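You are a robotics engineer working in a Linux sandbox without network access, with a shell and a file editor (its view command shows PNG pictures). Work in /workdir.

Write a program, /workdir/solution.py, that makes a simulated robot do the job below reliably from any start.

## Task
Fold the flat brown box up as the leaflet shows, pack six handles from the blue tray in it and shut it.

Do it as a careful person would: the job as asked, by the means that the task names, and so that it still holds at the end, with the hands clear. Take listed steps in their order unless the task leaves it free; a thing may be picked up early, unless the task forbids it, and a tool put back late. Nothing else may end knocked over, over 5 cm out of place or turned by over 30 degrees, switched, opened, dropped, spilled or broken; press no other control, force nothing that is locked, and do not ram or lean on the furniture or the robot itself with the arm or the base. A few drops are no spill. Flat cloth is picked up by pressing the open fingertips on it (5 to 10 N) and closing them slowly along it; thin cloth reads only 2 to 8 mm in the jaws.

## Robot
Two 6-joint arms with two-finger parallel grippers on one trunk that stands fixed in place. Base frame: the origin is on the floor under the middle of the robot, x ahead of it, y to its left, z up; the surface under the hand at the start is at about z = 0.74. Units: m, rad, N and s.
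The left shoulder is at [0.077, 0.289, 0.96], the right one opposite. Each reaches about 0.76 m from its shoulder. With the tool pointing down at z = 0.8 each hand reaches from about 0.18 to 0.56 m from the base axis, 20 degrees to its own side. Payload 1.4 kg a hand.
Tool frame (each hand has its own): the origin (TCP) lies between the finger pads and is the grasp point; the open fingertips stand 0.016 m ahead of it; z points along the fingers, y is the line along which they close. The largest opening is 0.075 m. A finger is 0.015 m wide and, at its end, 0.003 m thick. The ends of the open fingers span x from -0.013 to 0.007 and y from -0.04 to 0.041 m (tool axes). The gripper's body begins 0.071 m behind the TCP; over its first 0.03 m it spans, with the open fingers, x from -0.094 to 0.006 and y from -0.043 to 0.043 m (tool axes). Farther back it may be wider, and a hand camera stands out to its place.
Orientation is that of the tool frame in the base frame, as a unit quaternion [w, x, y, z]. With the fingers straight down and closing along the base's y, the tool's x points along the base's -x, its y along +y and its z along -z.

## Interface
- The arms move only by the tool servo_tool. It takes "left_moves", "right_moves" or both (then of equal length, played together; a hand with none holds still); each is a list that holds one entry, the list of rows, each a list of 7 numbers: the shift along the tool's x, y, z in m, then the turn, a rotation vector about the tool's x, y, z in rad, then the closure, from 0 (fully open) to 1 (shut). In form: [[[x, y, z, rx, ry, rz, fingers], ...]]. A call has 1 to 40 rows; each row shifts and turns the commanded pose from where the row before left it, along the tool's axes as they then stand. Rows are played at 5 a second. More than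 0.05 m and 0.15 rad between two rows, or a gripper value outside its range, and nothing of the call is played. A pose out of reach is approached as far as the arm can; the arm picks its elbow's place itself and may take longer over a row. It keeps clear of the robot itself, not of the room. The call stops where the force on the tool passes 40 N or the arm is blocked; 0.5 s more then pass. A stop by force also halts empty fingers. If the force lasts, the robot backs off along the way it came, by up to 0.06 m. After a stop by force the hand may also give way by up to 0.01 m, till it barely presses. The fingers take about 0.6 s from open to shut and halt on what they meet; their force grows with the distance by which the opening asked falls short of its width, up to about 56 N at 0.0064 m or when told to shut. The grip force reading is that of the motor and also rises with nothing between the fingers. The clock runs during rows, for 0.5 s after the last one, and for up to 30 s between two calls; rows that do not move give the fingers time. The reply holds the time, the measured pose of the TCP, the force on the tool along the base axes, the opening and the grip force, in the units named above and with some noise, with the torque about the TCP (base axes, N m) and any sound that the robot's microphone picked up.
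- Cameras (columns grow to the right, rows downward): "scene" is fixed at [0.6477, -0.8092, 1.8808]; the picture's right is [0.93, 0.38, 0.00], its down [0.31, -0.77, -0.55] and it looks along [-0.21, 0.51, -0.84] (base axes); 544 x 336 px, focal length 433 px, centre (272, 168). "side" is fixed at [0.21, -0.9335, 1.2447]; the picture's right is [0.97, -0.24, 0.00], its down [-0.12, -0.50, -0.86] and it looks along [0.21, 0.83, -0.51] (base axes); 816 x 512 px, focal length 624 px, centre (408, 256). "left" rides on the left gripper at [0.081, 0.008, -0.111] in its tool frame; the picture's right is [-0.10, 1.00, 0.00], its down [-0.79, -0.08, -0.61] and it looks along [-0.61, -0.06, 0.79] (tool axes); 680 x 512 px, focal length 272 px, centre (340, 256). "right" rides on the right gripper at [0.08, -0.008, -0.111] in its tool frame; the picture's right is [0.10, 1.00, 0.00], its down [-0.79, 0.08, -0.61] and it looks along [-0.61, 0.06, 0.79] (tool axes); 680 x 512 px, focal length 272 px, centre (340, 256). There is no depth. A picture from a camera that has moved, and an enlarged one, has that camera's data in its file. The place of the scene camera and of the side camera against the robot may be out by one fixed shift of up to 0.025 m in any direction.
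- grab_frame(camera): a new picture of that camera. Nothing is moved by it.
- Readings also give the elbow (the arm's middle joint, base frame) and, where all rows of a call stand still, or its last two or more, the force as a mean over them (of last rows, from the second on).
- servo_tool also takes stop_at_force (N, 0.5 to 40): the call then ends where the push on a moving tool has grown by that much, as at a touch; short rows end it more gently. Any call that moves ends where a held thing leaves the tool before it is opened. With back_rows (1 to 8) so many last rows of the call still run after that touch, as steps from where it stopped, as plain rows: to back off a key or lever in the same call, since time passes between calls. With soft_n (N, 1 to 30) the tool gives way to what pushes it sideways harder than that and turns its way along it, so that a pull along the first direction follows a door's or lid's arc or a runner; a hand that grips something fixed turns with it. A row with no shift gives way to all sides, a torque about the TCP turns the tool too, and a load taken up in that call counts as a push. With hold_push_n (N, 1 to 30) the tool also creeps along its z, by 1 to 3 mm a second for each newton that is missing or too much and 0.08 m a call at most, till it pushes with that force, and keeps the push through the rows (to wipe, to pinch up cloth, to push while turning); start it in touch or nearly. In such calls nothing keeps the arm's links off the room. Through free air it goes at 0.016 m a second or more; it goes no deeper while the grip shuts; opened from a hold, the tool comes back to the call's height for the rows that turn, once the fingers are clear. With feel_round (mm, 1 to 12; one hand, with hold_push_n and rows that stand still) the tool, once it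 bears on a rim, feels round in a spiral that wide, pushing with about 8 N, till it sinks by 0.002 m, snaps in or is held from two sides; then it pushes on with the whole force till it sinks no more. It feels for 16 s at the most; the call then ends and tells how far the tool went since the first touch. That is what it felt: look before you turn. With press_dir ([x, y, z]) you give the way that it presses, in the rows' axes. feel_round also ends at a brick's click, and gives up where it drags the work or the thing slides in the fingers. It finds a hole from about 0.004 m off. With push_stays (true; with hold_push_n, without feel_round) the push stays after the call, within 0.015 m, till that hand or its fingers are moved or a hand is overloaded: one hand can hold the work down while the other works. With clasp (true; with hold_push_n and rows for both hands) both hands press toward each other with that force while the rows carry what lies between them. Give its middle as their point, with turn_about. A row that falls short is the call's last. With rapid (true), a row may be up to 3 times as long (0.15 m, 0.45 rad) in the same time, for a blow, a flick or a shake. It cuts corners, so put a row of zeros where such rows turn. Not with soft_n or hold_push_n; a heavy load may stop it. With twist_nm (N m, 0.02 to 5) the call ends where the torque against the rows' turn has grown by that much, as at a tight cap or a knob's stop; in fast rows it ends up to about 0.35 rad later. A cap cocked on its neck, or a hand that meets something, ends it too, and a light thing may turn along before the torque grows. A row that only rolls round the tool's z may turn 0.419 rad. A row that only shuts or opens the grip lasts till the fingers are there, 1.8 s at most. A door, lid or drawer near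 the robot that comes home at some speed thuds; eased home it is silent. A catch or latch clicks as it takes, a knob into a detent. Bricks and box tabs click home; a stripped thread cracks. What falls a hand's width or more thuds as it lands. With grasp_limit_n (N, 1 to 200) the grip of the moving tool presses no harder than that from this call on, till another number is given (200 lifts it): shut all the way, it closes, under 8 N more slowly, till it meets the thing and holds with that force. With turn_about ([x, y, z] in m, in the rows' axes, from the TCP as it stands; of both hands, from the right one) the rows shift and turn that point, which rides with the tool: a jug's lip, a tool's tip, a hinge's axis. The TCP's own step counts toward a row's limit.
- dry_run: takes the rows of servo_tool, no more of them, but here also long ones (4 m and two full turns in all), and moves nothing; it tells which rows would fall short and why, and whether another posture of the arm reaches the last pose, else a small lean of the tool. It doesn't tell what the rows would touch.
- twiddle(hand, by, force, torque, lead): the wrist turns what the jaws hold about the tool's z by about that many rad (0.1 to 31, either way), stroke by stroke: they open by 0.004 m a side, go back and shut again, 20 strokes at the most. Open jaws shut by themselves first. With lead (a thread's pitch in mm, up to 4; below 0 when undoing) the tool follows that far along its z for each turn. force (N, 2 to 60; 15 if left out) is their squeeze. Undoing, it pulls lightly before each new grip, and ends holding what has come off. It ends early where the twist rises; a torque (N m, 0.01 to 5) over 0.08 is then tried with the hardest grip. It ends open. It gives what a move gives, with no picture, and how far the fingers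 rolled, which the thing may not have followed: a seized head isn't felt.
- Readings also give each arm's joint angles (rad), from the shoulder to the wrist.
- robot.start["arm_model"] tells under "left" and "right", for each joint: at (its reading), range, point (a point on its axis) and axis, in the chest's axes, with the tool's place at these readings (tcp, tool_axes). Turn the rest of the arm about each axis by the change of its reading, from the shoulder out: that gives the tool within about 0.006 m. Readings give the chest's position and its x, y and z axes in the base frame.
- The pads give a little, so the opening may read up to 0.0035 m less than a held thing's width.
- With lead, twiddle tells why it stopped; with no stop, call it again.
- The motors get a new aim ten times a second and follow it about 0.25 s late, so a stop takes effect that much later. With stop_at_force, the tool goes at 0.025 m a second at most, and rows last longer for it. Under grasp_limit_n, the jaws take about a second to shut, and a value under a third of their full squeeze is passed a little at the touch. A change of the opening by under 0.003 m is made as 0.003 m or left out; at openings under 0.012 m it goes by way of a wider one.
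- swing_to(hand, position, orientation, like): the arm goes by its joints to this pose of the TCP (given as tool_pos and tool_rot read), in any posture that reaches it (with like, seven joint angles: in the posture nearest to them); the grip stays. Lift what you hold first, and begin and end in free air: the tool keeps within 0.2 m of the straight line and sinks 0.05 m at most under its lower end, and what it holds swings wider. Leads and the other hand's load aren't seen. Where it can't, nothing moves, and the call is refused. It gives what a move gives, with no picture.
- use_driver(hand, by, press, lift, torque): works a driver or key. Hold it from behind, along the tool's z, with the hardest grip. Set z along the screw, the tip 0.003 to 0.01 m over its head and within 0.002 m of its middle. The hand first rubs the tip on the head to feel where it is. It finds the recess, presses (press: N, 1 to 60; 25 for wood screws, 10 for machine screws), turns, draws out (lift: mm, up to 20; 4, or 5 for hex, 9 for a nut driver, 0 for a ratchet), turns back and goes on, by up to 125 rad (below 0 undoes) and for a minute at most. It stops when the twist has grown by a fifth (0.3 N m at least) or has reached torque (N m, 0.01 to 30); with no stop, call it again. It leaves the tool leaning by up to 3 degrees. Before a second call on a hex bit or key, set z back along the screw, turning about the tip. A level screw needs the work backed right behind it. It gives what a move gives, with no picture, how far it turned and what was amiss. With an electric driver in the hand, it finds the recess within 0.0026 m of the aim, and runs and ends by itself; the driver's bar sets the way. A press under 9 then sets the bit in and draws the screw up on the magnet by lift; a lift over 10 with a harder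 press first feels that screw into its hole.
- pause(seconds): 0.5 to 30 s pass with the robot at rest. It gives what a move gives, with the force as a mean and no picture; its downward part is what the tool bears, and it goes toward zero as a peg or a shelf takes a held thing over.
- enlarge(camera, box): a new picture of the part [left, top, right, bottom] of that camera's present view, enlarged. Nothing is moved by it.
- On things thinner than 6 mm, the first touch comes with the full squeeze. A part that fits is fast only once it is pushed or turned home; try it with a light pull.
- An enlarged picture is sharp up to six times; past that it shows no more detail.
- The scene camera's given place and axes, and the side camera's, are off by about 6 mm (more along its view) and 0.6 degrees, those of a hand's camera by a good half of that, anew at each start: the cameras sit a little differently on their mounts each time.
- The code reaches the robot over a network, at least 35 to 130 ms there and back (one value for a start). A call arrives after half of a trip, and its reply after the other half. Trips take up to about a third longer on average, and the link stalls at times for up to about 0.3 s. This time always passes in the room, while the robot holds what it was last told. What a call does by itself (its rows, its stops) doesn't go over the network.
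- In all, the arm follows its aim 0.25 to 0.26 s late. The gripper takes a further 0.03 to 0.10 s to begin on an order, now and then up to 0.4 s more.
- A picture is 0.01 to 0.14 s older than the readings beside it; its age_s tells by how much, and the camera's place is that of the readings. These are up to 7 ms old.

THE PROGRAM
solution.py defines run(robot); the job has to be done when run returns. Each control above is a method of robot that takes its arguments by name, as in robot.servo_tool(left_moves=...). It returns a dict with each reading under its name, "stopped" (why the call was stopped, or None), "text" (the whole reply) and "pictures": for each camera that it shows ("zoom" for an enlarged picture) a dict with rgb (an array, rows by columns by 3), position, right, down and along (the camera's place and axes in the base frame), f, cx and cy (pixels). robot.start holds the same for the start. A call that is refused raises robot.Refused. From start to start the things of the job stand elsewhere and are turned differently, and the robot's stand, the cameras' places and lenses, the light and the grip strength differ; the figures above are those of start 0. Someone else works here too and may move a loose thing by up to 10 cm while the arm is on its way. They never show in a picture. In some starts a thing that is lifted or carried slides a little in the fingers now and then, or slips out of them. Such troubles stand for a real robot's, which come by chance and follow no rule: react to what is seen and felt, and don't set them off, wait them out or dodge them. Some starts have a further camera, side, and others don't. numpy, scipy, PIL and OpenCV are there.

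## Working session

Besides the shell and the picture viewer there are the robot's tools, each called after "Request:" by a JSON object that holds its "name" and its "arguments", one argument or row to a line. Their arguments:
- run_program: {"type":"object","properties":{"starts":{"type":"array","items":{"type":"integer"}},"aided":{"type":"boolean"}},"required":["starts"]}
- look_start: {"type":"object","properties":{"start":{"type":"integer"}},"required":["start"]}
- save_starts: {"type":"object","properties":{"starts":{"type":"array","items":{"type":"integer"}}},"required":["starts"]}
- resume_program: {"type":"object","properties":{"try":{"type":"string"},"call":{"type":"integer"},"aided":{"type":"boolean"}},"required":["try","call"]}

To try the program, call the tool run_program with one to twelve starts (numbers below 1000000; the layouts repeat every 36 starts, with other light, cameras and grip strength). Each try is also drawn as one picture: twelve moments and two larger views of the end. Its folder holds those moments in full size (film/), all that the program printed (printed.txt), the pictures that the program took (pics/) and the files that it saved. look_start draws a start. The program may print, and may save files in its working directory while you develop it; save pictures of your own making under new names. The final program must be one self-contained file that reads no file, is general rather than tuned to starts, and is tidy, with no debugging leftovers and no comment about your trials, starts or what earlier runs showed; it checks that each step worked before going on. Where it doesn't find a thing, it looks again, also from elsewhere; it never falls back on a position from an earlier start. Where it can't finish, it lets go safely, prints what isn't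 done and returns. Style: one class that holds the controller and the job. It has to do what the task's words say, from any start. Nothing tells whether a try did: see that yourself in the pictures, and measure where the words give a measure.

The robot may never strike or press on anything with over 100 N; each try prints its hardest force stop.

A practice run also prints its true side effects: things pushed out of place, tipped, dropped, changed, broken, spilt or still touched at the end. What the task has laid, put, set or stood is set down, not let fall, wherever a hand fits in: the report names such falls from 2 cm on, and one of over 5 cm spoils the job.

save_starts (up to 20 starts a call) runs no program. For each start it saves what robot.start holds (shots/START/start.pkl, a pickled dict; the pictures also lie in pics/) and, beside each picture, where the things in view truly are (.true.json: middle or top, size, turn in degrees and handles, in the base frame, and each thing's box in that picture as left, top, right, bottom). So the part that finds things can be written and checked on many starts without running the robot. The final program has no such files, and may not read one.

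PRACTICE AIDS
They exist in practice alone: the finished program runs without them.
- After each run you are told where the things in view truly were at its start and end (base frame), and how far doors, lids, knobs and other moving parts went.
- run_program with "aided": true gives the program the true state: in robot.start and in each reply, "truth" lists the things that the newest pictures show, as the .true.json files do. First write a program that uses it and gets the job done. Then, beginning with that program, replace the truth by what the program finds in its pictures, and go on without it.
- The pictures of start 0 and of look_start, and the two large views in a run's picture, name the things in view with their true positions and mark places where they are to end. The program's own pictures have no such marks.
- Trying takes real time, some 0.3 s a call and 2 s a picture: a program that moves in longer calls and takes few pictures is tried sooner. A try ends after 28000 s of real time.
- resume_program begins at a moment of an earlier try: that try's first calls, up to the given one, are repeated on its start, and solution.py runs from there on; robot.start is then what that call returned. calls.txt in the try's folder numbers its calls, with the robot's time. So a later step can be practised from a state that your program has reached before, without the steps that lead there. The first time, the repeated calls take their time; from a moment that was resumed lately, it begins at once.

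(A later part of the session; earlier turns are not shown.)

```bash
cd /workdir; cat src/b_vis.py
```

```text
# ---------------------------------------------------------------- the blank

CARD = 0.0028


def blank_panels():
    """The panels of the blank: parent, a point of the crease, the way out from it, outline (mm)."""
    both = lambda half: half + [(-u, v) for u, v in half[::-1]]
    table = {
        'base': (None, (0, 0), 0, both([(86.5, -76.5), (86.5, 76.5)])),
        'front': ('base', (0, 76.5), 90, both([(88, 76.5), (88, 124.7)])),
        'rim': ('front', (0, 124.7), 90, both([(83.3, 124.7), (83, 131.5)])),
        'inner': ('rim', (0, 131.5), 90, both([(83, 131.5), (80.3, 176.5)])),
        'back': ('base', (0, -76.5), -90, both([(86.5, -124.7), (86.5, -76.5)])),
        'lid': ('back', (0, -124.7), -90, both([(82, -267), (82, -124.7)])),
        'flap': ('lid', (0, -267), -90, both([(64.7, -305), (77, -267)])),
    }
    for name, k in (('far', 1), ('near', -1)):
        flip = lambda points: [(k * u, v) for u, v in points][::k]
        table[name + ' side'] = ('base', (k * 86.5, 0), 90 - 90 * k,
                                 flip([(86.5, -73.1), (134.4, -73.1), (134.4, 73.1), (86.5, 73.1)]))
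        table[name + ' front ear'] = (name + ' side', (k * 110, 73.1), 90,
                                      flip([(89.5, 73.1), (132, 73.1), (132, 113), (122, 132), (89.5, 132)]))
        table[name + ' back ear'] = (name + ' side', (k * 110, -73.1), -90,
                                     flip([(89.5, -127), (122, -127), (132, -107), (132, -73.1), (89.5, -73.1)]))
        table[name + ' wing'] = ('lid', (k * 82, -200), 90 - 90 * k,
                                 flip([(82, -258), (121.3, -243), (121.3, -173), (113, -156), (105, -143),
                                       (95, -133), (82, -127.5)]))
    panels = {}
    for name, (parent, point, way, outline) in table.items():
        corners = np.c_[A(outline) / 1000, np.full(len(outline), CARD / 2)]
        panels[name] = dict(parent=parent, point=A([point[0] / 1000, point[1] / 1000, CARD / 2]), way=rad(way),
                            axis=np.cross(rot(UP * rad(way))[:, 0], UP), corners=corners,
                            chain=(panels[parent]['chain'] + [name]) if parent else [])
    return panels


PANELS = blank_panels()
NAMES = list(PANELS)
HINGES = NAMES[1:]


def edge_samples(step=0.005):
    """Points along every panel's outline and along the slots: place, direction, panel, kind."""
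    rows = []
    for k, (name, panel) in enumerate(PANELS.items()):
        creases = [p for n, p in PANELS.items() if p['parent'] and name in (n, p['parent'])]
        lines = [(a, b, None) for a, b in zip(panel['corners'], np.roll(panel['corners'], -1, 0))]
        if name == 'base':
            lines += [(A([u, 0.0698, CARD]), A([u + 0.034, 0.0698, CARD]), SLOT) for u in (-0.064, 0.030)]
        for a, b, kind in lines:
            length = norm(b - a)
            folded = any(max(norm(np.cross(q - p['point'], p['axis'])) for q in (a, b)) < 0.001
                         for p in creases)
            count = int(length / step)
            for t in (np.arange(count) + 0.5) / max(count, 1):
                point = a + (b - a) * t
                if name == 'inner' and point[1] > 0.176 and 0.03 < abs(point[0]) < 0.064:
                    point = point + [0, 0.0025, 0]
                rows.append([*point, *(b - a) / length, k, kind or (CREASE if folded else CUT)])
    rows = A(rows)
    return rows[:, :3], rows[:, 3:6], rows[:, 6].astype(int), rows[:, 7].astype(int)


CREASE, CUT, SLOT = range(3)
EDGE_POINT, EDGE_WAY, EDGE_PANEL, EDGE_KIND = edge_samples()


def carried_by(hinge):
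    return [k for k, name in enumerate(NAMES) if hinge in PANELS[name]['chain']]


def panel_poses(B, angles):
    """For each panel, the map from the flat blank to where it is now."""
    poses = {'base': B}
    for name in HINGES:
        panel = PANELS[name]
        poses[name] = poses[panel['parent']] @ turn_about(panel['point'], panel['axis'] * rad(angles[name]))
    return poses


def behind(lengths, angles, short, roll):
    """Where a leaning fingertip backs a row of panels, this far short of their end (mm, in the first crease's frame)."""
    way = lambda angle: A([np.cos(rad(angle)), np.sin(rad(angle))])
    totals = np.cumsum(angles)
    end = [0, 1.4] + way(totals) @ lengths
    return end - short * way(max(totals[-1], 100 + roll)) + 1.4 * way(totals[-1] - 90)


def card_hits(poses, eye, points):
    """For each panel, how far along the ray from eye to each point it is met (1 is at the point)."""
    hits = np.full((len(NAMES), len(points)), np.inf)
    for k, name in enumerate(NAMES):
        back = inv(poses[name])
        origin = move(back, eye)
        rays = move(back, points) - origin
        t = (CARD / 2 - origin[2]) / np.where(abs(rays[:, 2]) < 1e-9, 1e-9, rays[:, 2])
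        flat = origin[:2] + rays[:, :2] * t[:, None]
        corners = PANELS[name]['corners'][:, :2]
        sides = np.roll(corners, -1, 0) - corners
        inward = np.c_[-sides[:, 1], sides[:, 0]]
        inside = (flat @ inward.T >= np.sum(corners * inward, 1)).all(1) & (t > 0)
        hits[k, inside] = t[inside]
    return hits


def prepare(picture):
    """Adds the colour planes that the searches use."""
    rgb = cv2.GaussianBlur(picture['rgb'].astype(np.float32), (0, 0), 0.8)
    red, green, blue = rgb[..., 0], rgb[..., 1], rgb[..., 2]
    orange = (red - blue > 0.64 * red + 2) & (green < 0.63 * red)
    brown = (red - blue > 0.2 * red + 3) & (green > blue) & ~orange
    return dict(picture, hue=(green - (red + blue) / 2) / np.maximum(red - blue, 8), light=np.log(rgb.mean(2) + 6),
                brown=brown, orange=orange, blue=blue - red > 0.3 * blue + 5, wood=red - blue > 0.33 * red,
                other=cv2.dilate((~brown).astype(np.uint8), np.ones((5, 5), np.uint8)))


def pixels(view, C, points):
    local = (A(points) - C[:3, 3]) @ C[:3, :3]
    return local[..., :2] / np.maximum(local[..., 2:], 1e-3) * view['f'] + [view['cx'], view['cy']]


def sample(plane, uv, order=1, outside=None):
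    extra = dict(mode='nearest') if outside is None else dict(mode='constant', cval=outside)
    return map_coordinates(plane, [uv[..., 1] - 0.5, uv[..., 0] - 0.5], order=order, **extra)


def visible_edges(view, C, B, angles, only=None):
    """The card's edges that this camera should see: outlines against the table, and cut edges before card."""
    poses = panel_poses(B, angles)
    index = np.arange(len(EDGE_KIND)) if only is None else np.flatnonzero(np.isin(EDGE_PANEL, only))
    T = A([poses[name] for name in NAMES])[EDGE_PANEL[index]]
    point = np.einsum('nij,nj->ni', T[:, :3, :3], EDGE_POINT[index]) + T[:, :3, 3]
    way, normal = np.einsum('nij,nj->ni', T[:, :3, :3], EDGE_WAY[index]), T[:, :3, 2]
    eye = C[:3, 3]
    ray = point - eye
    across = np.cross(way, ray)
    across /= norm(across, axis=1, keepdims=True)
    across *= np.sign(np.sum(across * np.cross(way, normal), 1) + 1e-12)[:, None]
    rim = point + normal * (CARD / 2 * np.sign(np.sum(normal * across, 1)))[:, None]
    distance = norm(ray, axis=1)
    hidden = card_hits(poses, eye, point)
    hidden[EDGE_PANEL[index], np.arange(len(index))] = np.inf
    seen = (hidden.min(0) > 1 - 0.004 / distance) & (ray @ C[:3, 2] > 0.04)
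    beyond = np.minimum(*[card_hits(poses, eye, rim + across * gap).min(0) for gap in (0.0012, 0.004)])
    kind = EDGE_KIND[index]
    outline = np.isinf(beyond) & (kind != SLOT)
    before_card = (kind == SLOT) | ((kind == CUT) & np.isfinite(beyond) & ((beyond - 1) * distance > 0.008))
    point = np.where(outline[:, None], rim, point)
    uv = pixels(view, C, point)
    along = pixels(view, C, point + way * 1e-4) - uv
    scale = norm(along, axis=1) / 1e-4
    along /= scale[:, None] * 1e-4 + 1e-12
    out = np.c_[-along[:, 1], along[:, 0]]
    out *= np.sign(np.sum(out * (pixels(view, C, point + across * 1e-4) - uv), 1))[:, None]
    keep = seen & (outline | before_card) & (sample(view['other'], uv, 0, 1) == 0)
    found = dict(point=point, uv=uv, along=along, out=out, outline=outline, panel=EDGE_PANEL[index],
                 worth=np.clip(scale * 0.005 / 5, 0, 1))
    return {key: value[keep] for key, value in found.items()}, poses


def edge_response(view, edges, reach):
    """How much like the expected edge the picture looks across each one; 1 is a clear edge."""
    offsets = np.arange(-reach - 4, reach + 4.01, 0.5)
    line = edges['uv'][:, None] + offsets[None, :, None] * edges['out'][:, None]
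    band = line[None] + A([-2.0, 0, 2.0])[:, None, None, None] * edges['along'][None, :, None]
    hue, light = sample(view['hue'], band).mean(0), sample(view['light'], band).mean(0)
    run = lambda plane, kernel: cv2.filter2D(plane, -1, A([kernel], np.float32), borderType=cv2.BORDER_REPLICATE)
    step = run(hue, np.r_[np.ones(4), 0, -np.ones(4)] / 4) / 0.05
    dark = np.minimum(run(light, np.r_[np.ones(4) / 4, np.zeros(2), -np.ones(5) / 5, np.zeros(6)]),
                      run(light, np.r_[np.zeros(6), -np.ones(5) / 5, np.zeros(2), np.ones(4) / 4])) / 0.10
    shade = abs(run(light, np.r_[np.ones(4), 0, -np.ones(4)] / 4)) / 0.25
    response = np.where(edges['outline'][:, None], step, np.maximum(dark, np.minimum(shade, 0.9)))
    response[sample(view['other'], line, 0, 1) > 0] = 0
    return offsets[8:-8], response[:, 8:-8]


def edge_score(view, C, B, angles, only=None, reach=2):
    """Evidence for a state of the box: edges found where it puts them count for it, missing ones against."""
    edges, _ = visible_edges(view, C, B, angles, only)
    if not len(edges['uv']):
        return 0.0
    offsets, response = edge_response(view, edges, reach)
    best = (np.clip(response, 0, 1) * (1 - 0.3 * (offsets / reach) ** 2)).max(1)
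    return float(np.sum((best - 0.45) * edges['worth']))


def fit_box(view, camera, state, cover, angles, free, reaches):
    """Fits the state and the free hinges (name: spread in degrees) to one picture.

    The state ends with the box's place; camera gives the camera's pose for a state.
    """
    count = len(state)
    prior = np.r_[state, rad([angles[name] for name in free])]
    known = np.diag(np.r_[np.zeros(count), rad(list(free.values())) ** -2.0])
    known[:count, :count] = inv(cover)
    x, angles = prior.copy(), dict(angles)
    swings = [difference(camera(state + step), camera(state)) / 1e-5 for step in np.eye(count)[:-3] * 1e-5]
    for reach in reaches:
        C, B = camera(x[:count]), place_pose(x[count - 3:count])
        edges, poses = visible_edges(view, C, B, angles)
        if len(edges['uv']) < 10:
            return None
        miss, strength = edge_misses(view, edges, reach)
        P = edges['point']
        pull = np.stack([np.sum((pixels(view, C, P + e) - edges['uv']) * edges['out'], 1) / 1e-5
                         for e in np.eye(3) * 1e-5], 1)
        motions = [-swing[:3] - np.cross(swing[3:], P - C[:3, 3]) for swing in swings]
        motions += [A([1.0, 0, 0]), A([0, 1.0, 0]), np.cross(UP, P - B[:3, 3])]
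        for name in free:
            T, moved = poses[name], np.isin(edges['panel'], carried_by(name))
            motions.append(np.cross(T[:3, :3] @ PANELS[name]['axis'], P - move(T, PANELS[name]['point'])) * moved[:, None])
        J = np.stack([np.sum(pull * motion, 1) for motion in motions], 1)
        trust = (strength > 0.5) * edges['worth'] * np.where(edges['outline'], 1, 0.3) / max(1.5, reach / 2) ** 2
        change = np.zeros(len(x))
        for _ in range(5):
            weight = trust / (1 + ((miss - J @ change) / max(0.8, reach / 4)) ** 2)
            information = J.T @ (J * weight[:, None]) + known
            change = np.linalg.solve(information, J.T @ (weight * miss) + known @ (prior - x))
        x += change
        angles.update(zip(free, deg(x[count:])))
    good, cover = (strength > 0.5) & (abs(miss - J @ change) < 1.5), inv(information)
    return dict(state=x[:count], cover=cover[:count, :count], angles=angles, edges=edges, ok=good,
                doubts=dict(zip(free, deg(np.sqrt(np.diag(cover)[count:])))),
                good=float(np.sum(good * edges['worth'])), share=float(np.average(good, weights=edges['worth'])))


def edge_misses(view, edges, reach):
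    """How far across itself each edge lies from the likeliest edge in the picture, and how clear that one is."""
    offsets, response = edge_response(view, edges, reach)
    rows, last = np.arange(len(response)), len(offsets) - 2
    j = np.clip((np.minimum(response, 1.0) + 0.1 * response - 0.2 * abs(offsets) / reach).argmax(1), 1, last)
    for _ in range(3):
        j = np.clip(j + (response[rows, j + 1] > response[rows, j]) - (response[rows, j - 1] > response[rows, j]), 1, last)
    a, b, c = response[rows, j - 1], response[rows, j], response[rows, j + 1]
    return offsets[j] + np.clip(0.25 * (a - c) / np.minimum(a - 2 * b + c, -1e-6), -0.5, 0.5), b


FINGER = A([[6.3, 23.3, -60], [6.3, 23.4, -50], [6.3, 15.6, -31], [6.3, 7.5, -12], [6.3, 2.6, 15.3], [6.3, 0, 15.3],
            [-5.7, 0, 15.3], [-23.4, 0, -8], [-42.9, 0, -38]]) / 1000


def fit_mount(view, mount, gap):
    """Corrects the camera's place on the hand by the outline of the open fingers."""
    points, ways = [], []
    for k in (1, -1):
        corners = (FINGER + [0, gap / 2, 0]) * [1, k, 1]
        for a, b, count in zip(corners, corners[1:], (1, 5, 5, 8, 2, 4, 6, 6)):
            points += [a + (b - a) * t for t in (np.arange(count) + 0.5) / count]
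            ways += [unit(b - a) * k] * count
    points, ways = A(points), A(ways)
    light = cv2.GaussianBlur(view['rgb'].max(2).astype(np.float32), (0, 0), 0.6)
    shifted = lambda x: pose(mount[:3, 3] + x[:3], mount[:3, :3] @ rot(x[3:]))
    spread, x = np.r_[[0.003] * 3, [0.0045] * 3], np.zeros(6)
    for reach in (20, 14, 10, 6, 4, 3, 3):
        uv = pixels(view, shifted(x), points)
        along = pixels(view, shifted(x), points + ways * 1e-4) - uv
        out = np.c_[-along[:, 1], along[:, 0]] / norm(along, axis=1, keepdims=True)
        offsets = np.arange(-reach, reach + 0.01, 0.25)
        across = lambda shift: sample(light, uv[:, None] + (offsets + shift)[None, :, None] * out[:, None])
        response = across(1) - across(-1)
        miss, clear = offsets[response.argmax(1)], response.max(1) > 12
        J = np.stack([np.sum((pixels(view, shifted(x + e), points) - uv) * out, 1) / 1e-5 for e in np.eye(6) * 1e-5], 1)
        change = np.zeros(6)
        for _ in range(5):
            weight = clear / 0.36 / (1 + ((miss - J @ change) / max(0.4, reach / 6)) ** 2)
            change = np.linalg.solve(J.T @ (J * weight[:, None]) + np.diag(spread ** -2.0), J.T @ (weight * miss) - x / spread ** 2)
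        x += change
    return shifted(x), int(np.sum(clear & (abs(miss - J @ change) < 1)))


def camera_pose(picture):
    return pose(picture['position'], np.c_[picture['right'], picture['down'], picture['along']])
```

```bash
cd /workdir; cat src/c_ctl.py
```

```text
# ---------------------------------------------------------------- the controller and the job

ERRORS = {'left': slice(0, 9), 'right': slice(9, 18)}
PARK = {'left': pose([0.27, 0.27, 0.96], axes(-UP, [-1, 0, 0])), 'right': pose([0.27, -0.33, 0.96], axes(-UP, [-1, 0, 0]))}
LOCAL_SPREAD = np.r_[[0.0008] * 3, [rad(0.35)] * 3]
TRAVEL_HEIGHT = TABLE + 0.11
MAP_STEP = 0.005
MAP = np.stack(np.meshgrid(np.arange(0.15, 0.8, MAP_STEP), np.arange(-0.7, 0.4, MAP_STEP), TABLE, indexing='ij'), -1)[:, :, 0]
PLACES = A(list(itertools.product(np.arange(0.36, 0.53, 0.01), np.arange(-0.3, -0.01, 0.01), rad(np.arange(-20, 21, 5)))))
FULL_WIDTH = 75
PRESS = 19.5
UPRIGHT = 87.5
FLAPS = {'far side': (48, 40), 'near side': (48, 40), 'far wing': (39.3, 15), 'near wing': (39.3, 15), 'flap': (38, 30)}
# Rolling the inner wall over: the inner fingertip's x and z, the roll, the outer one's x, and the push inward and down.
ROLL_OVER = ((-15, 73, -36, 18, 5, 3), (-22, 69, -36, 18, 4.5, 4), (-26, 63, -35, 16, 4, 5.5), (-29, 56, -33, 12, 3.5, 6.5),
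             (-31, 48, -29, 8, 3, 8), (-31, 40, -22, 5, 3, 8.5), (-31, 32, -15, 4, 3, 8.5), (-30, 25, -8, 3, 3, 8),
             (-28, 18, -2, 2, 3, 7), (-26, 16, 0, 2, 4, 5))
SLOTS = [(u, v) for u in (35, -35) for v in (-39, 35, -2)]

Reach = collections.namedtuple('Reach', 'hand options poses cost')  # the ways to do a step, and the tip poses of each


class Unfinished(Exception):
    """A step that could not be done."""


class Lost(Exception):
    """The box is not where it was thought to be."""


class BoxPacker:
    """Moves the arms, keeps track of the box and does the job step by step."""

    def __init__(self, robot):
        self.robot, self.reading = robot, robot.start
        self.command = {hand: self.measured(hand) for hand in HANDS}
        self.width = {hand: FULL_WIDTH for hand in HANDS}
        self.trim = {hand: np.zeros(6) for hand in HANDS}
        self.local = {hand: np.zeros(6) for hand in HANDS}
        self.angles = {name: 0.0 for name in HINGES}
        self.extra = {hand: np.zeros(3) for hand in HANDS}
        self.mount, self.grasp = {}, {}
        self.state = self.cover = self.free = self.table_edge = None

    # ------------------------------------------------------------ what is known

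    def start_estimate(self, place, spread):
        """Sets up the estimate: each arm's errors, which nearly cancel at the work, and the box's place."""
        self.state, self.cover = np.r_[np.zeros(18), place], np.diag(np.r_[np.zeros(18), spread] ** 2)
        work = pose([place[0], place[1], TABLE + 0.02], axes(-UP, [-1, 0, 0]))
        for hand, part in ERRORS.items():
            site = work if hand == 'right' else pose([0, 0.15, 0]) @ work
            self.state[part][:6] = JOINT_OFFSET
            spread = np.diag(np.r_[JOINT_SPREAD, [0.004 if hand == 'right' else 0.012] * 3])
            spread[6:, :6] = -posture(hand, site)['J'][:3] * JOINT_SPREAD
            self.state[part][6:] = -posture(hand, site)['J'][:3] @ JOINT_OFFSET
            self.cover[part, part] = spread @ spread.T

    @property
    def B(self):
        return place_pose(self.state[-3:])

    def doubt(self, shift, turn):
        """The box may have moved by about so many millimetres and degrees."""
        self.cover[-3:, -3:] += np.diag([shift / 1000, shift / 1000, rad(turn)]) ** 2

    def measured(self, hand):
        w, x, y, z = self.reading[hand + '_tool_rot']
        return pose(self.reading[hand + '_tool_pos'], Rotation.from_quat([x, y, z, w]).as_matrix())

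    def gap(self, hand):
        return self.reading[hand + '_finger_gap'] * 1000

    def tool(self, hand):
        return nudged(true_tool(hand, self.measured(hand), self.state[ERRORS[hand]]), self.local[hand])

    def tip(self, hand):
        """The pose of the point between the fingertips, in the box frame."""
        return inv(self.B) @ self.tool(hand) @ TIP

    # ------------------------------------------------------------ moving

    def aim(self, hand, tip, force=(0, 0, 0), at=None):
        """The command that puts the fingertips at tip and lets them push there, or at another point (box frame)."""
        B, errors = self.B, self.state[ERRORS[hand]]
        T = pose(-errors[6:]) @ nudged(B @ tip @ inv(TIP), -self.local[hand]) @ inv(FINGER_SET)
        arm, force = posture(hand, T), B[:3, :3] @ force
        lever = move(B, tip[:3, 3] if at is None else at) - (B @ tip @ inv(TIP))[:3, 3]
        give = arm['J'].T @ np.r_[force, np.cross(lever, force)] / STIFFNESS
        return forward(hand, arm['q'] - errors[:6] - sag(T, arm['J']) + self.trim[hand] + give)

    def play(self, hand, path, **options):
        """Plays (command, width in millimetres) pairs, with rows put in between as needed. True if all were played."""
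        rows, commands, last = [], [], self.command[hand]
        for target, width in path:
            step = difference(target, last)
            count = int(max(norm(step[:3]) / 0.047, norm(step[3:]) / 0.147)) + 1
            for k in range(1, count + 1):
                commands.append(nudged(last, step * k / count))
                row = difference(inv(([self.command[hand]] + commands)[-2]) @ commands[-1], np.eye(4))
                rows.append([*map(float, row), float(np.clip(1 - width / FULL_WIDTH, 0, 1))])
            last, self.width[hand] = target, width
        for k in range(0, len(rows), 40):
            self.reading = self.robot.servo_tool(**{hand + '_moves': [rows[k:k + 40]]}, **options)
            self.command[hand] = commands[k:k + 40][-1]
            if self.reading['stopped'] or 'out of reach' in self.reading['text']:
                self.command[hand] = self.measured(hand)
                return False
        return True

    def go(self, hand, *commands, width=None, rest=0, **options):
        width = self.width[hand] if width is None else width
        return self.play(hand, [(T, width) for T in commands + commands[-1:] * rest], **options)

    def grip(self, hand, width, **options):
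        return self.go(hand, self.command[hand], width=width, **options)

    def wait(self, seconds):
        self.reading = self.robot.pause(seconds=seconds)

    def travel(self, hand, target, width=None, height=TRAVEL_HEIGHT):
        """Goes through free air to a command: up, across by the joints, and down."""
        if norm(difference(self.measured(hand), self.command[hand])[3:]) > rad(1.5):
            self.command[hand] = self.measured(hand)
        obstacles, ways = self.obstacles(hand), []
        for rise in (0, 0.04, 0.08, 0.13):
            lifted = lambda T: eased(hand, raised(T, max(0.0, height + rise - T[2, 3]) * 1000))
            q0, q1 = posture(hand, lifted(self.command[hand]))['q'], posture(hand, lifted(target))['q']
            count = int(max(abs(q1 - q0).max() / 0.11, norm(target[:3, 3] - self.command[hand][:3, 3]) / 0.04)) + 1
            across = [lifted(forward(hand, q0 + (q1 - q0) * k / count)) for k in range(count + 1)]
            ways.append((min(0.012, clearance(np.vstack([arm_balls(hand, T) for T in across]), obstacles)) - rise / 100, across))
            if ways[-1][0] > 0.01:
                break
        free, across = max(ways, key=lambda way: way[0])
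        if free < 0.004:
            self.note('tight', None, hand, round(free * 1000))
        return self.go(hand, *across, target, width=width, rest=1)

    def approach(self, hand, tip, width, height=TRAVEL_HEIGHT):
        self.trim[hand], self.extra[hand] = np.zeros(6), np.zeros(3)
        return self.travel(hand, self.aim(hand, inv(self.B) @ eased(hand, self.B @ tip @ inv(TIP)) @ TIP), width, height)

    def settle(self, hand, tip):
        """Goes to a pose in free air and takes out what the joints' friction leaves of the way."""
        self.go(hand, self.aim(hand, tip), rest=1)
        for _ in range(2):
            miss = difference(tip, self.tip(hand))
            if norm(miss[:2]) < 0.0012 and abs(miss[2]) < 0.003 and norm(miss[3:]) < rad(0.6):
                break
            wanted = posture(hand, self.aim(hand, tip))['q'] - self.trim[hand]
            self.trim[hand] += np.clip(0.7 * (wanted - posture(hand, self.measured(hand))['q']), -0.05, 0.05)
            self.go(hand, self.aim(hand, tip), rest=1)

    def follow(self, hand, tip, at, width, force, limit=4, **options):
        """One step against springy card: pushes at a point, and learns how much more force the next step needs."""
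        self.play(hand, [(self.aim(hand, tip, force + self.extra[hand], at), width)] * 2, **options)
        T = self.B @ tip @ inv(TIP)
        J = posture(hand, T)['J']
        J = self.B[:3, :3].T @ (J[:3] + np.cross(J[3:].T, move(self.B, at) - T[:3, 3]).T)
        miss = at - move(self.tip(hand) @ inv(tip), at)
        self.note('follow', hand, np.round(force + self.extra[hand], 1), np.round(miss * 1000))
        extra = 0.8 * self.extra[hand] + 0.6 * np.linalg.solve(J / STIFFNESS @ J.T, miss)
        self.extra[hand] = extra * min(1, limit / norm(extra))
        return miss

    def lift_off(self, hand, height):
        """Takes a pressing hand straight up from where it really is."""
        tip = self.tip(hand)
        self.go(hand, self.aim(hand, raised(tip, 6)), eased(hand, self.aim(hand, raised(tip, height))), rest=1)

    def park(self, hand):
        if norm(difference(self.command[hand], PARK[hand])) > 0.01:
            self.travel(hand, PARK[hand], FULL_WIDTH)

    # ------------------------------------------------------------ planning

    def card(self, without=()):
        """Points along the card's edges as it is folded now (box frame)."""
        panels = panel_poses(np.eye(4), self.angles)
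        return np.vstack([move(panels[name], EDGE_POINT[EDGE_PANEL == k]) for k, name in enumerate(NAMES)
                          if name not in without or name == 'base'])

    def obstacles(self, hand, handled=(), avoid=()):
        """Balls over the raised card and over the other arm, as it stands and at the poses to avoid."""
        other = HANDS[hand == 'left']
        balls = [arm_balls(other, T) + [0, 0, 0, 0.012] for T in [self.measured(other)] + [self.B @ tip @ inv(TIP) for tip in avoid]]
        if self.state is not None:
            card = move(self.B, self.card(handled))
            balls.append(np.c_[card, np.full(len(card), CARD / 2)][card[:, 2] > TABLE + 0.012])
        return np.vstack(balls)

    def rate(self, reach, handled=(), avoid=(), fixed=None):
        """The option whose poses leave most room to joint limits, card and the other arm, and how good it is."""
        obstacles, rated = self.obstacles(reach.hand, handled, avoid), []
        for option in reach.options:
            tools = self.B @ A(reach.poses(option)) @ inv(TIP)
            room = joint_angles(reach.hand, tools)[1].min()
            rated.append([min(room, 0.25) + min(room - 0.08, 0) * 5 - reach.cost(option), room, tools, option])
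        best = (-np.inf,)
        for worth, room, tools, option in sorted(rated, key=lambda entry: -entry[0]):
            if worth > best[0]:
                balls = [arm_balls(reach.hand, T) for T in tools]
                free = min(clearance(np.vstack(balls[:fixed]), obstacles), body_clearance(np.vstack(balls)))
                best = max(best, (worth + min(free - 0.008, 0) * 25, option, room, free), key=lambda entry: entry[0])
        return best

    def choose(self, reach, handled=(), avoid=(), fixed=None):
        _, option, room, free = self.rate(reach, handled, avoid, fixed)
        self.note('choose', reach.hand, option, 'room %.2f free %.0f' % (room, free * 1000))
        return option

    def arrange(self, needs, later=(), bearing=(), swept=()):
        """Moves the box if the arms would not reach the work on it, or if it has too little table under or around it.

        The points in bearing will be pressed on, and those in swept must be free for a finger (mm).
        """
        def ease(reach, places):
            tools = A([reach.poses(option) for option in reach.options]) @ inv(TIP)
            return joint_angles(reach.hand, A([place_pose(p) for p in places])[:, None, None] @ tools)[1].min(2).max(1)

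        def spread(points, places):
            turned = (points[:, 0] + 1j * points[:, 1]) * np.exp(1j * places[:, 2:]) + places[:, :1] + 1j * places[:, 1:2]
            return np.stack([turned.real, turned.imag])

        def gaps(points, places):
            return map_coordinates(self.free, (spread(points, places) - MAP[0, 0, :2, None, None]) / MAP_STEP, order=1).min(1)

        here, card = self.state[None, -3:].copy(), self.card()[::2]
        outline, bearing = card[card[:, 2] < 0.04, :2], A([(-40, 70), (-40, -120), *bearing]) / 1000
        wanted = np.vstack([outline, A(swept).reshape(-1, 2) / 1000])
        borne = lambda places: spread(bearing, places)[0].min(1) - self.table_edge
        served = min(ease(reach, here)[0] for reach in needs)
        if swept:
            self.survey()
        if served > 0.15 and borne(here)[0] > 0 and here[0, 0] > 0.345 and (not swept or gaps(wanted[-len(swept):], here)[0] > 0.008):
            return
        if not swept:
            self.survey()
        places = PLACES[(borne(PLACES) > 0.004) & (gaps(wanted, PLACES) > 0.013)]
        for share in (0.15, 0.3, 0.5, 0.75):
            places = places[gaps(outline, here + (places - here) * share) > min(0.01, gaps(outline, here)[0] - 0.003)]
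        if not len(places):
            return self.note('arrange', None, 'no place')
        now = np.minimum.reduce([ease(reach, places) for reach in needs])
        worth = 3 * np.minimum(now, 0.27) - norm((places - here) * [0.5, 0.5, 0.05], axis=1)
        for reach in later:
            worth += 0.5 * np.clip(ease(reach, places), 0, 0.22)
        place = places[worth.argmax()]
        self.note('arrange', None, np.round(here[0] * [1000, 1000, 57.3]), '%.2f ->' % served, np.round(place * [1000, 1000, 57.3]), '%.2f' % now[worth.argmax()])
        if norm((place - here[0]) * [1, 1, 0.15]) > 0.009:
            self.carry(place)

    def note(self, *words):
        pass

    # ------------------------------------------------------------ looking

    def picture(self, hand):
        view = prepare(self.robot.grab_frame(camera=hand)['pictures'][hand])
        if hand not in self.mount:
            self.mount[hand], _ = fit_mount(view, inv(self.measured(hand)) @ camera_pose(view), self.gap(hand) / 1000)
        return view

    def camera(self, hand, state):
        """The pose of a hand's camera for a state that begins with the tool's passing error."""
        return nudged(true_tool(hand, self.measured(hand), state[6:][ERRORS[hand]]), state[:6]) @ self.mount[hand]

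    def fit(self, hand, view, place, angles, free, reaches):
        state, cover = np.r_[np.zeros(6), self.state[:-3], place], np.diag(np.r_[LOCAL_SPREAD ** 2, np.zeros(21)])
        cover[6:, 6:] = self.cover
        return fit_box(view, lambda x: self.camera(hand, x), state, cover, angles, free, reaches)

    def accept(self, hand, found):
        self.local[hand], self.state = found['state'][:6], found['state'][6:]
        self.cover, self.angles = found['cover'][6:, 6:], found['angles']


    def overlook(self, hand, x, y, pitch):
        """A picture from high above, and the camera's pose."""
        self.travel(hand, eased(hand, pose([x, y, TABLE + 0.22], rot([0, -rad(pitch), 0]) @ axes(-UP, [-1, 0, 0]))), FULL_WIDTH)
        return self.picture(hand), self.camera(hand, np.r_[np.zeros(6), self.state])

    def survey(self):
        """Maps how far each spot of the table is from the things that stand on it, and finds the table's near edge."""
        seen = {key: np.zeros(MAP.shape[:2], bool) for key in ('brown', 'blue', 'wood')}
        self.park('left')
        for hand, x, y, pitch in (('right', 0.42, -0.38, 22), ('right', 0.32, -0.22, 0), ('right', 0.42, -0.2, 22), ('left', 0.40, 0.08, 12)):
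            view, C = self.overlook(hand, x, y, pitch)
            for key in seen:
                seen[key] |= sample(view[key], pixels(view, C, MAP), 0, 0) > 0
        self.park('left')
        xs, ys = MAP[:, 0, 0], MAP[0, :, 1]
        wood = seen['wood'][:, (ys > -0.45) & (ys < -0.05)].mean(1)
        self.table_edge = xs[(wood < 0.5) & (xs < self.state[-3])].max(initial=xs[0])
        free = cv2.morphologyEx(seen['brown'].astype(np.uint8), cv2.MORPH_CLOSE, np.ones((3, 3))) | (MAP[..., 0] < self.table_edge + 0.03)
        free = (free & ~seen['blue']).astype(np.uint8)
        self.free = (cv2.distanceTransform(free, cv2.DIST_L2, 5) - cv2.distanceTransform(1 - free, cv2.DIST_L2, 5)) * MAP_STEP
        self.note('survey', None, round(self.table_edge, 3))

    def calibrate(self):
        """Looks at the blank from several sides, which tells each arm's errors."""
        for hand, views in (('right', (((0, 0, 130), -UP, [-1, 0, 0]), ((0, -30, 100), [0.3, 0, -1], [0, -1, 0]),
                                       ((0, -30, 100), [0, 0.3, -1], [-0.3, 1, 0]))),
                            ('left', (((0, 110, 110), [0, -0.4, -1], [-1, 0, 0]), ((0, 130, 100), [0, -0.5, -1], [-0.3, 1, 0])))):
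            for point, z, x in views:
                self.approach(hand, pose(mm(*point), axes(z, x)), FULL_WIDTH)
                self.look(hand, rough=True)
            self.park(hand)
```

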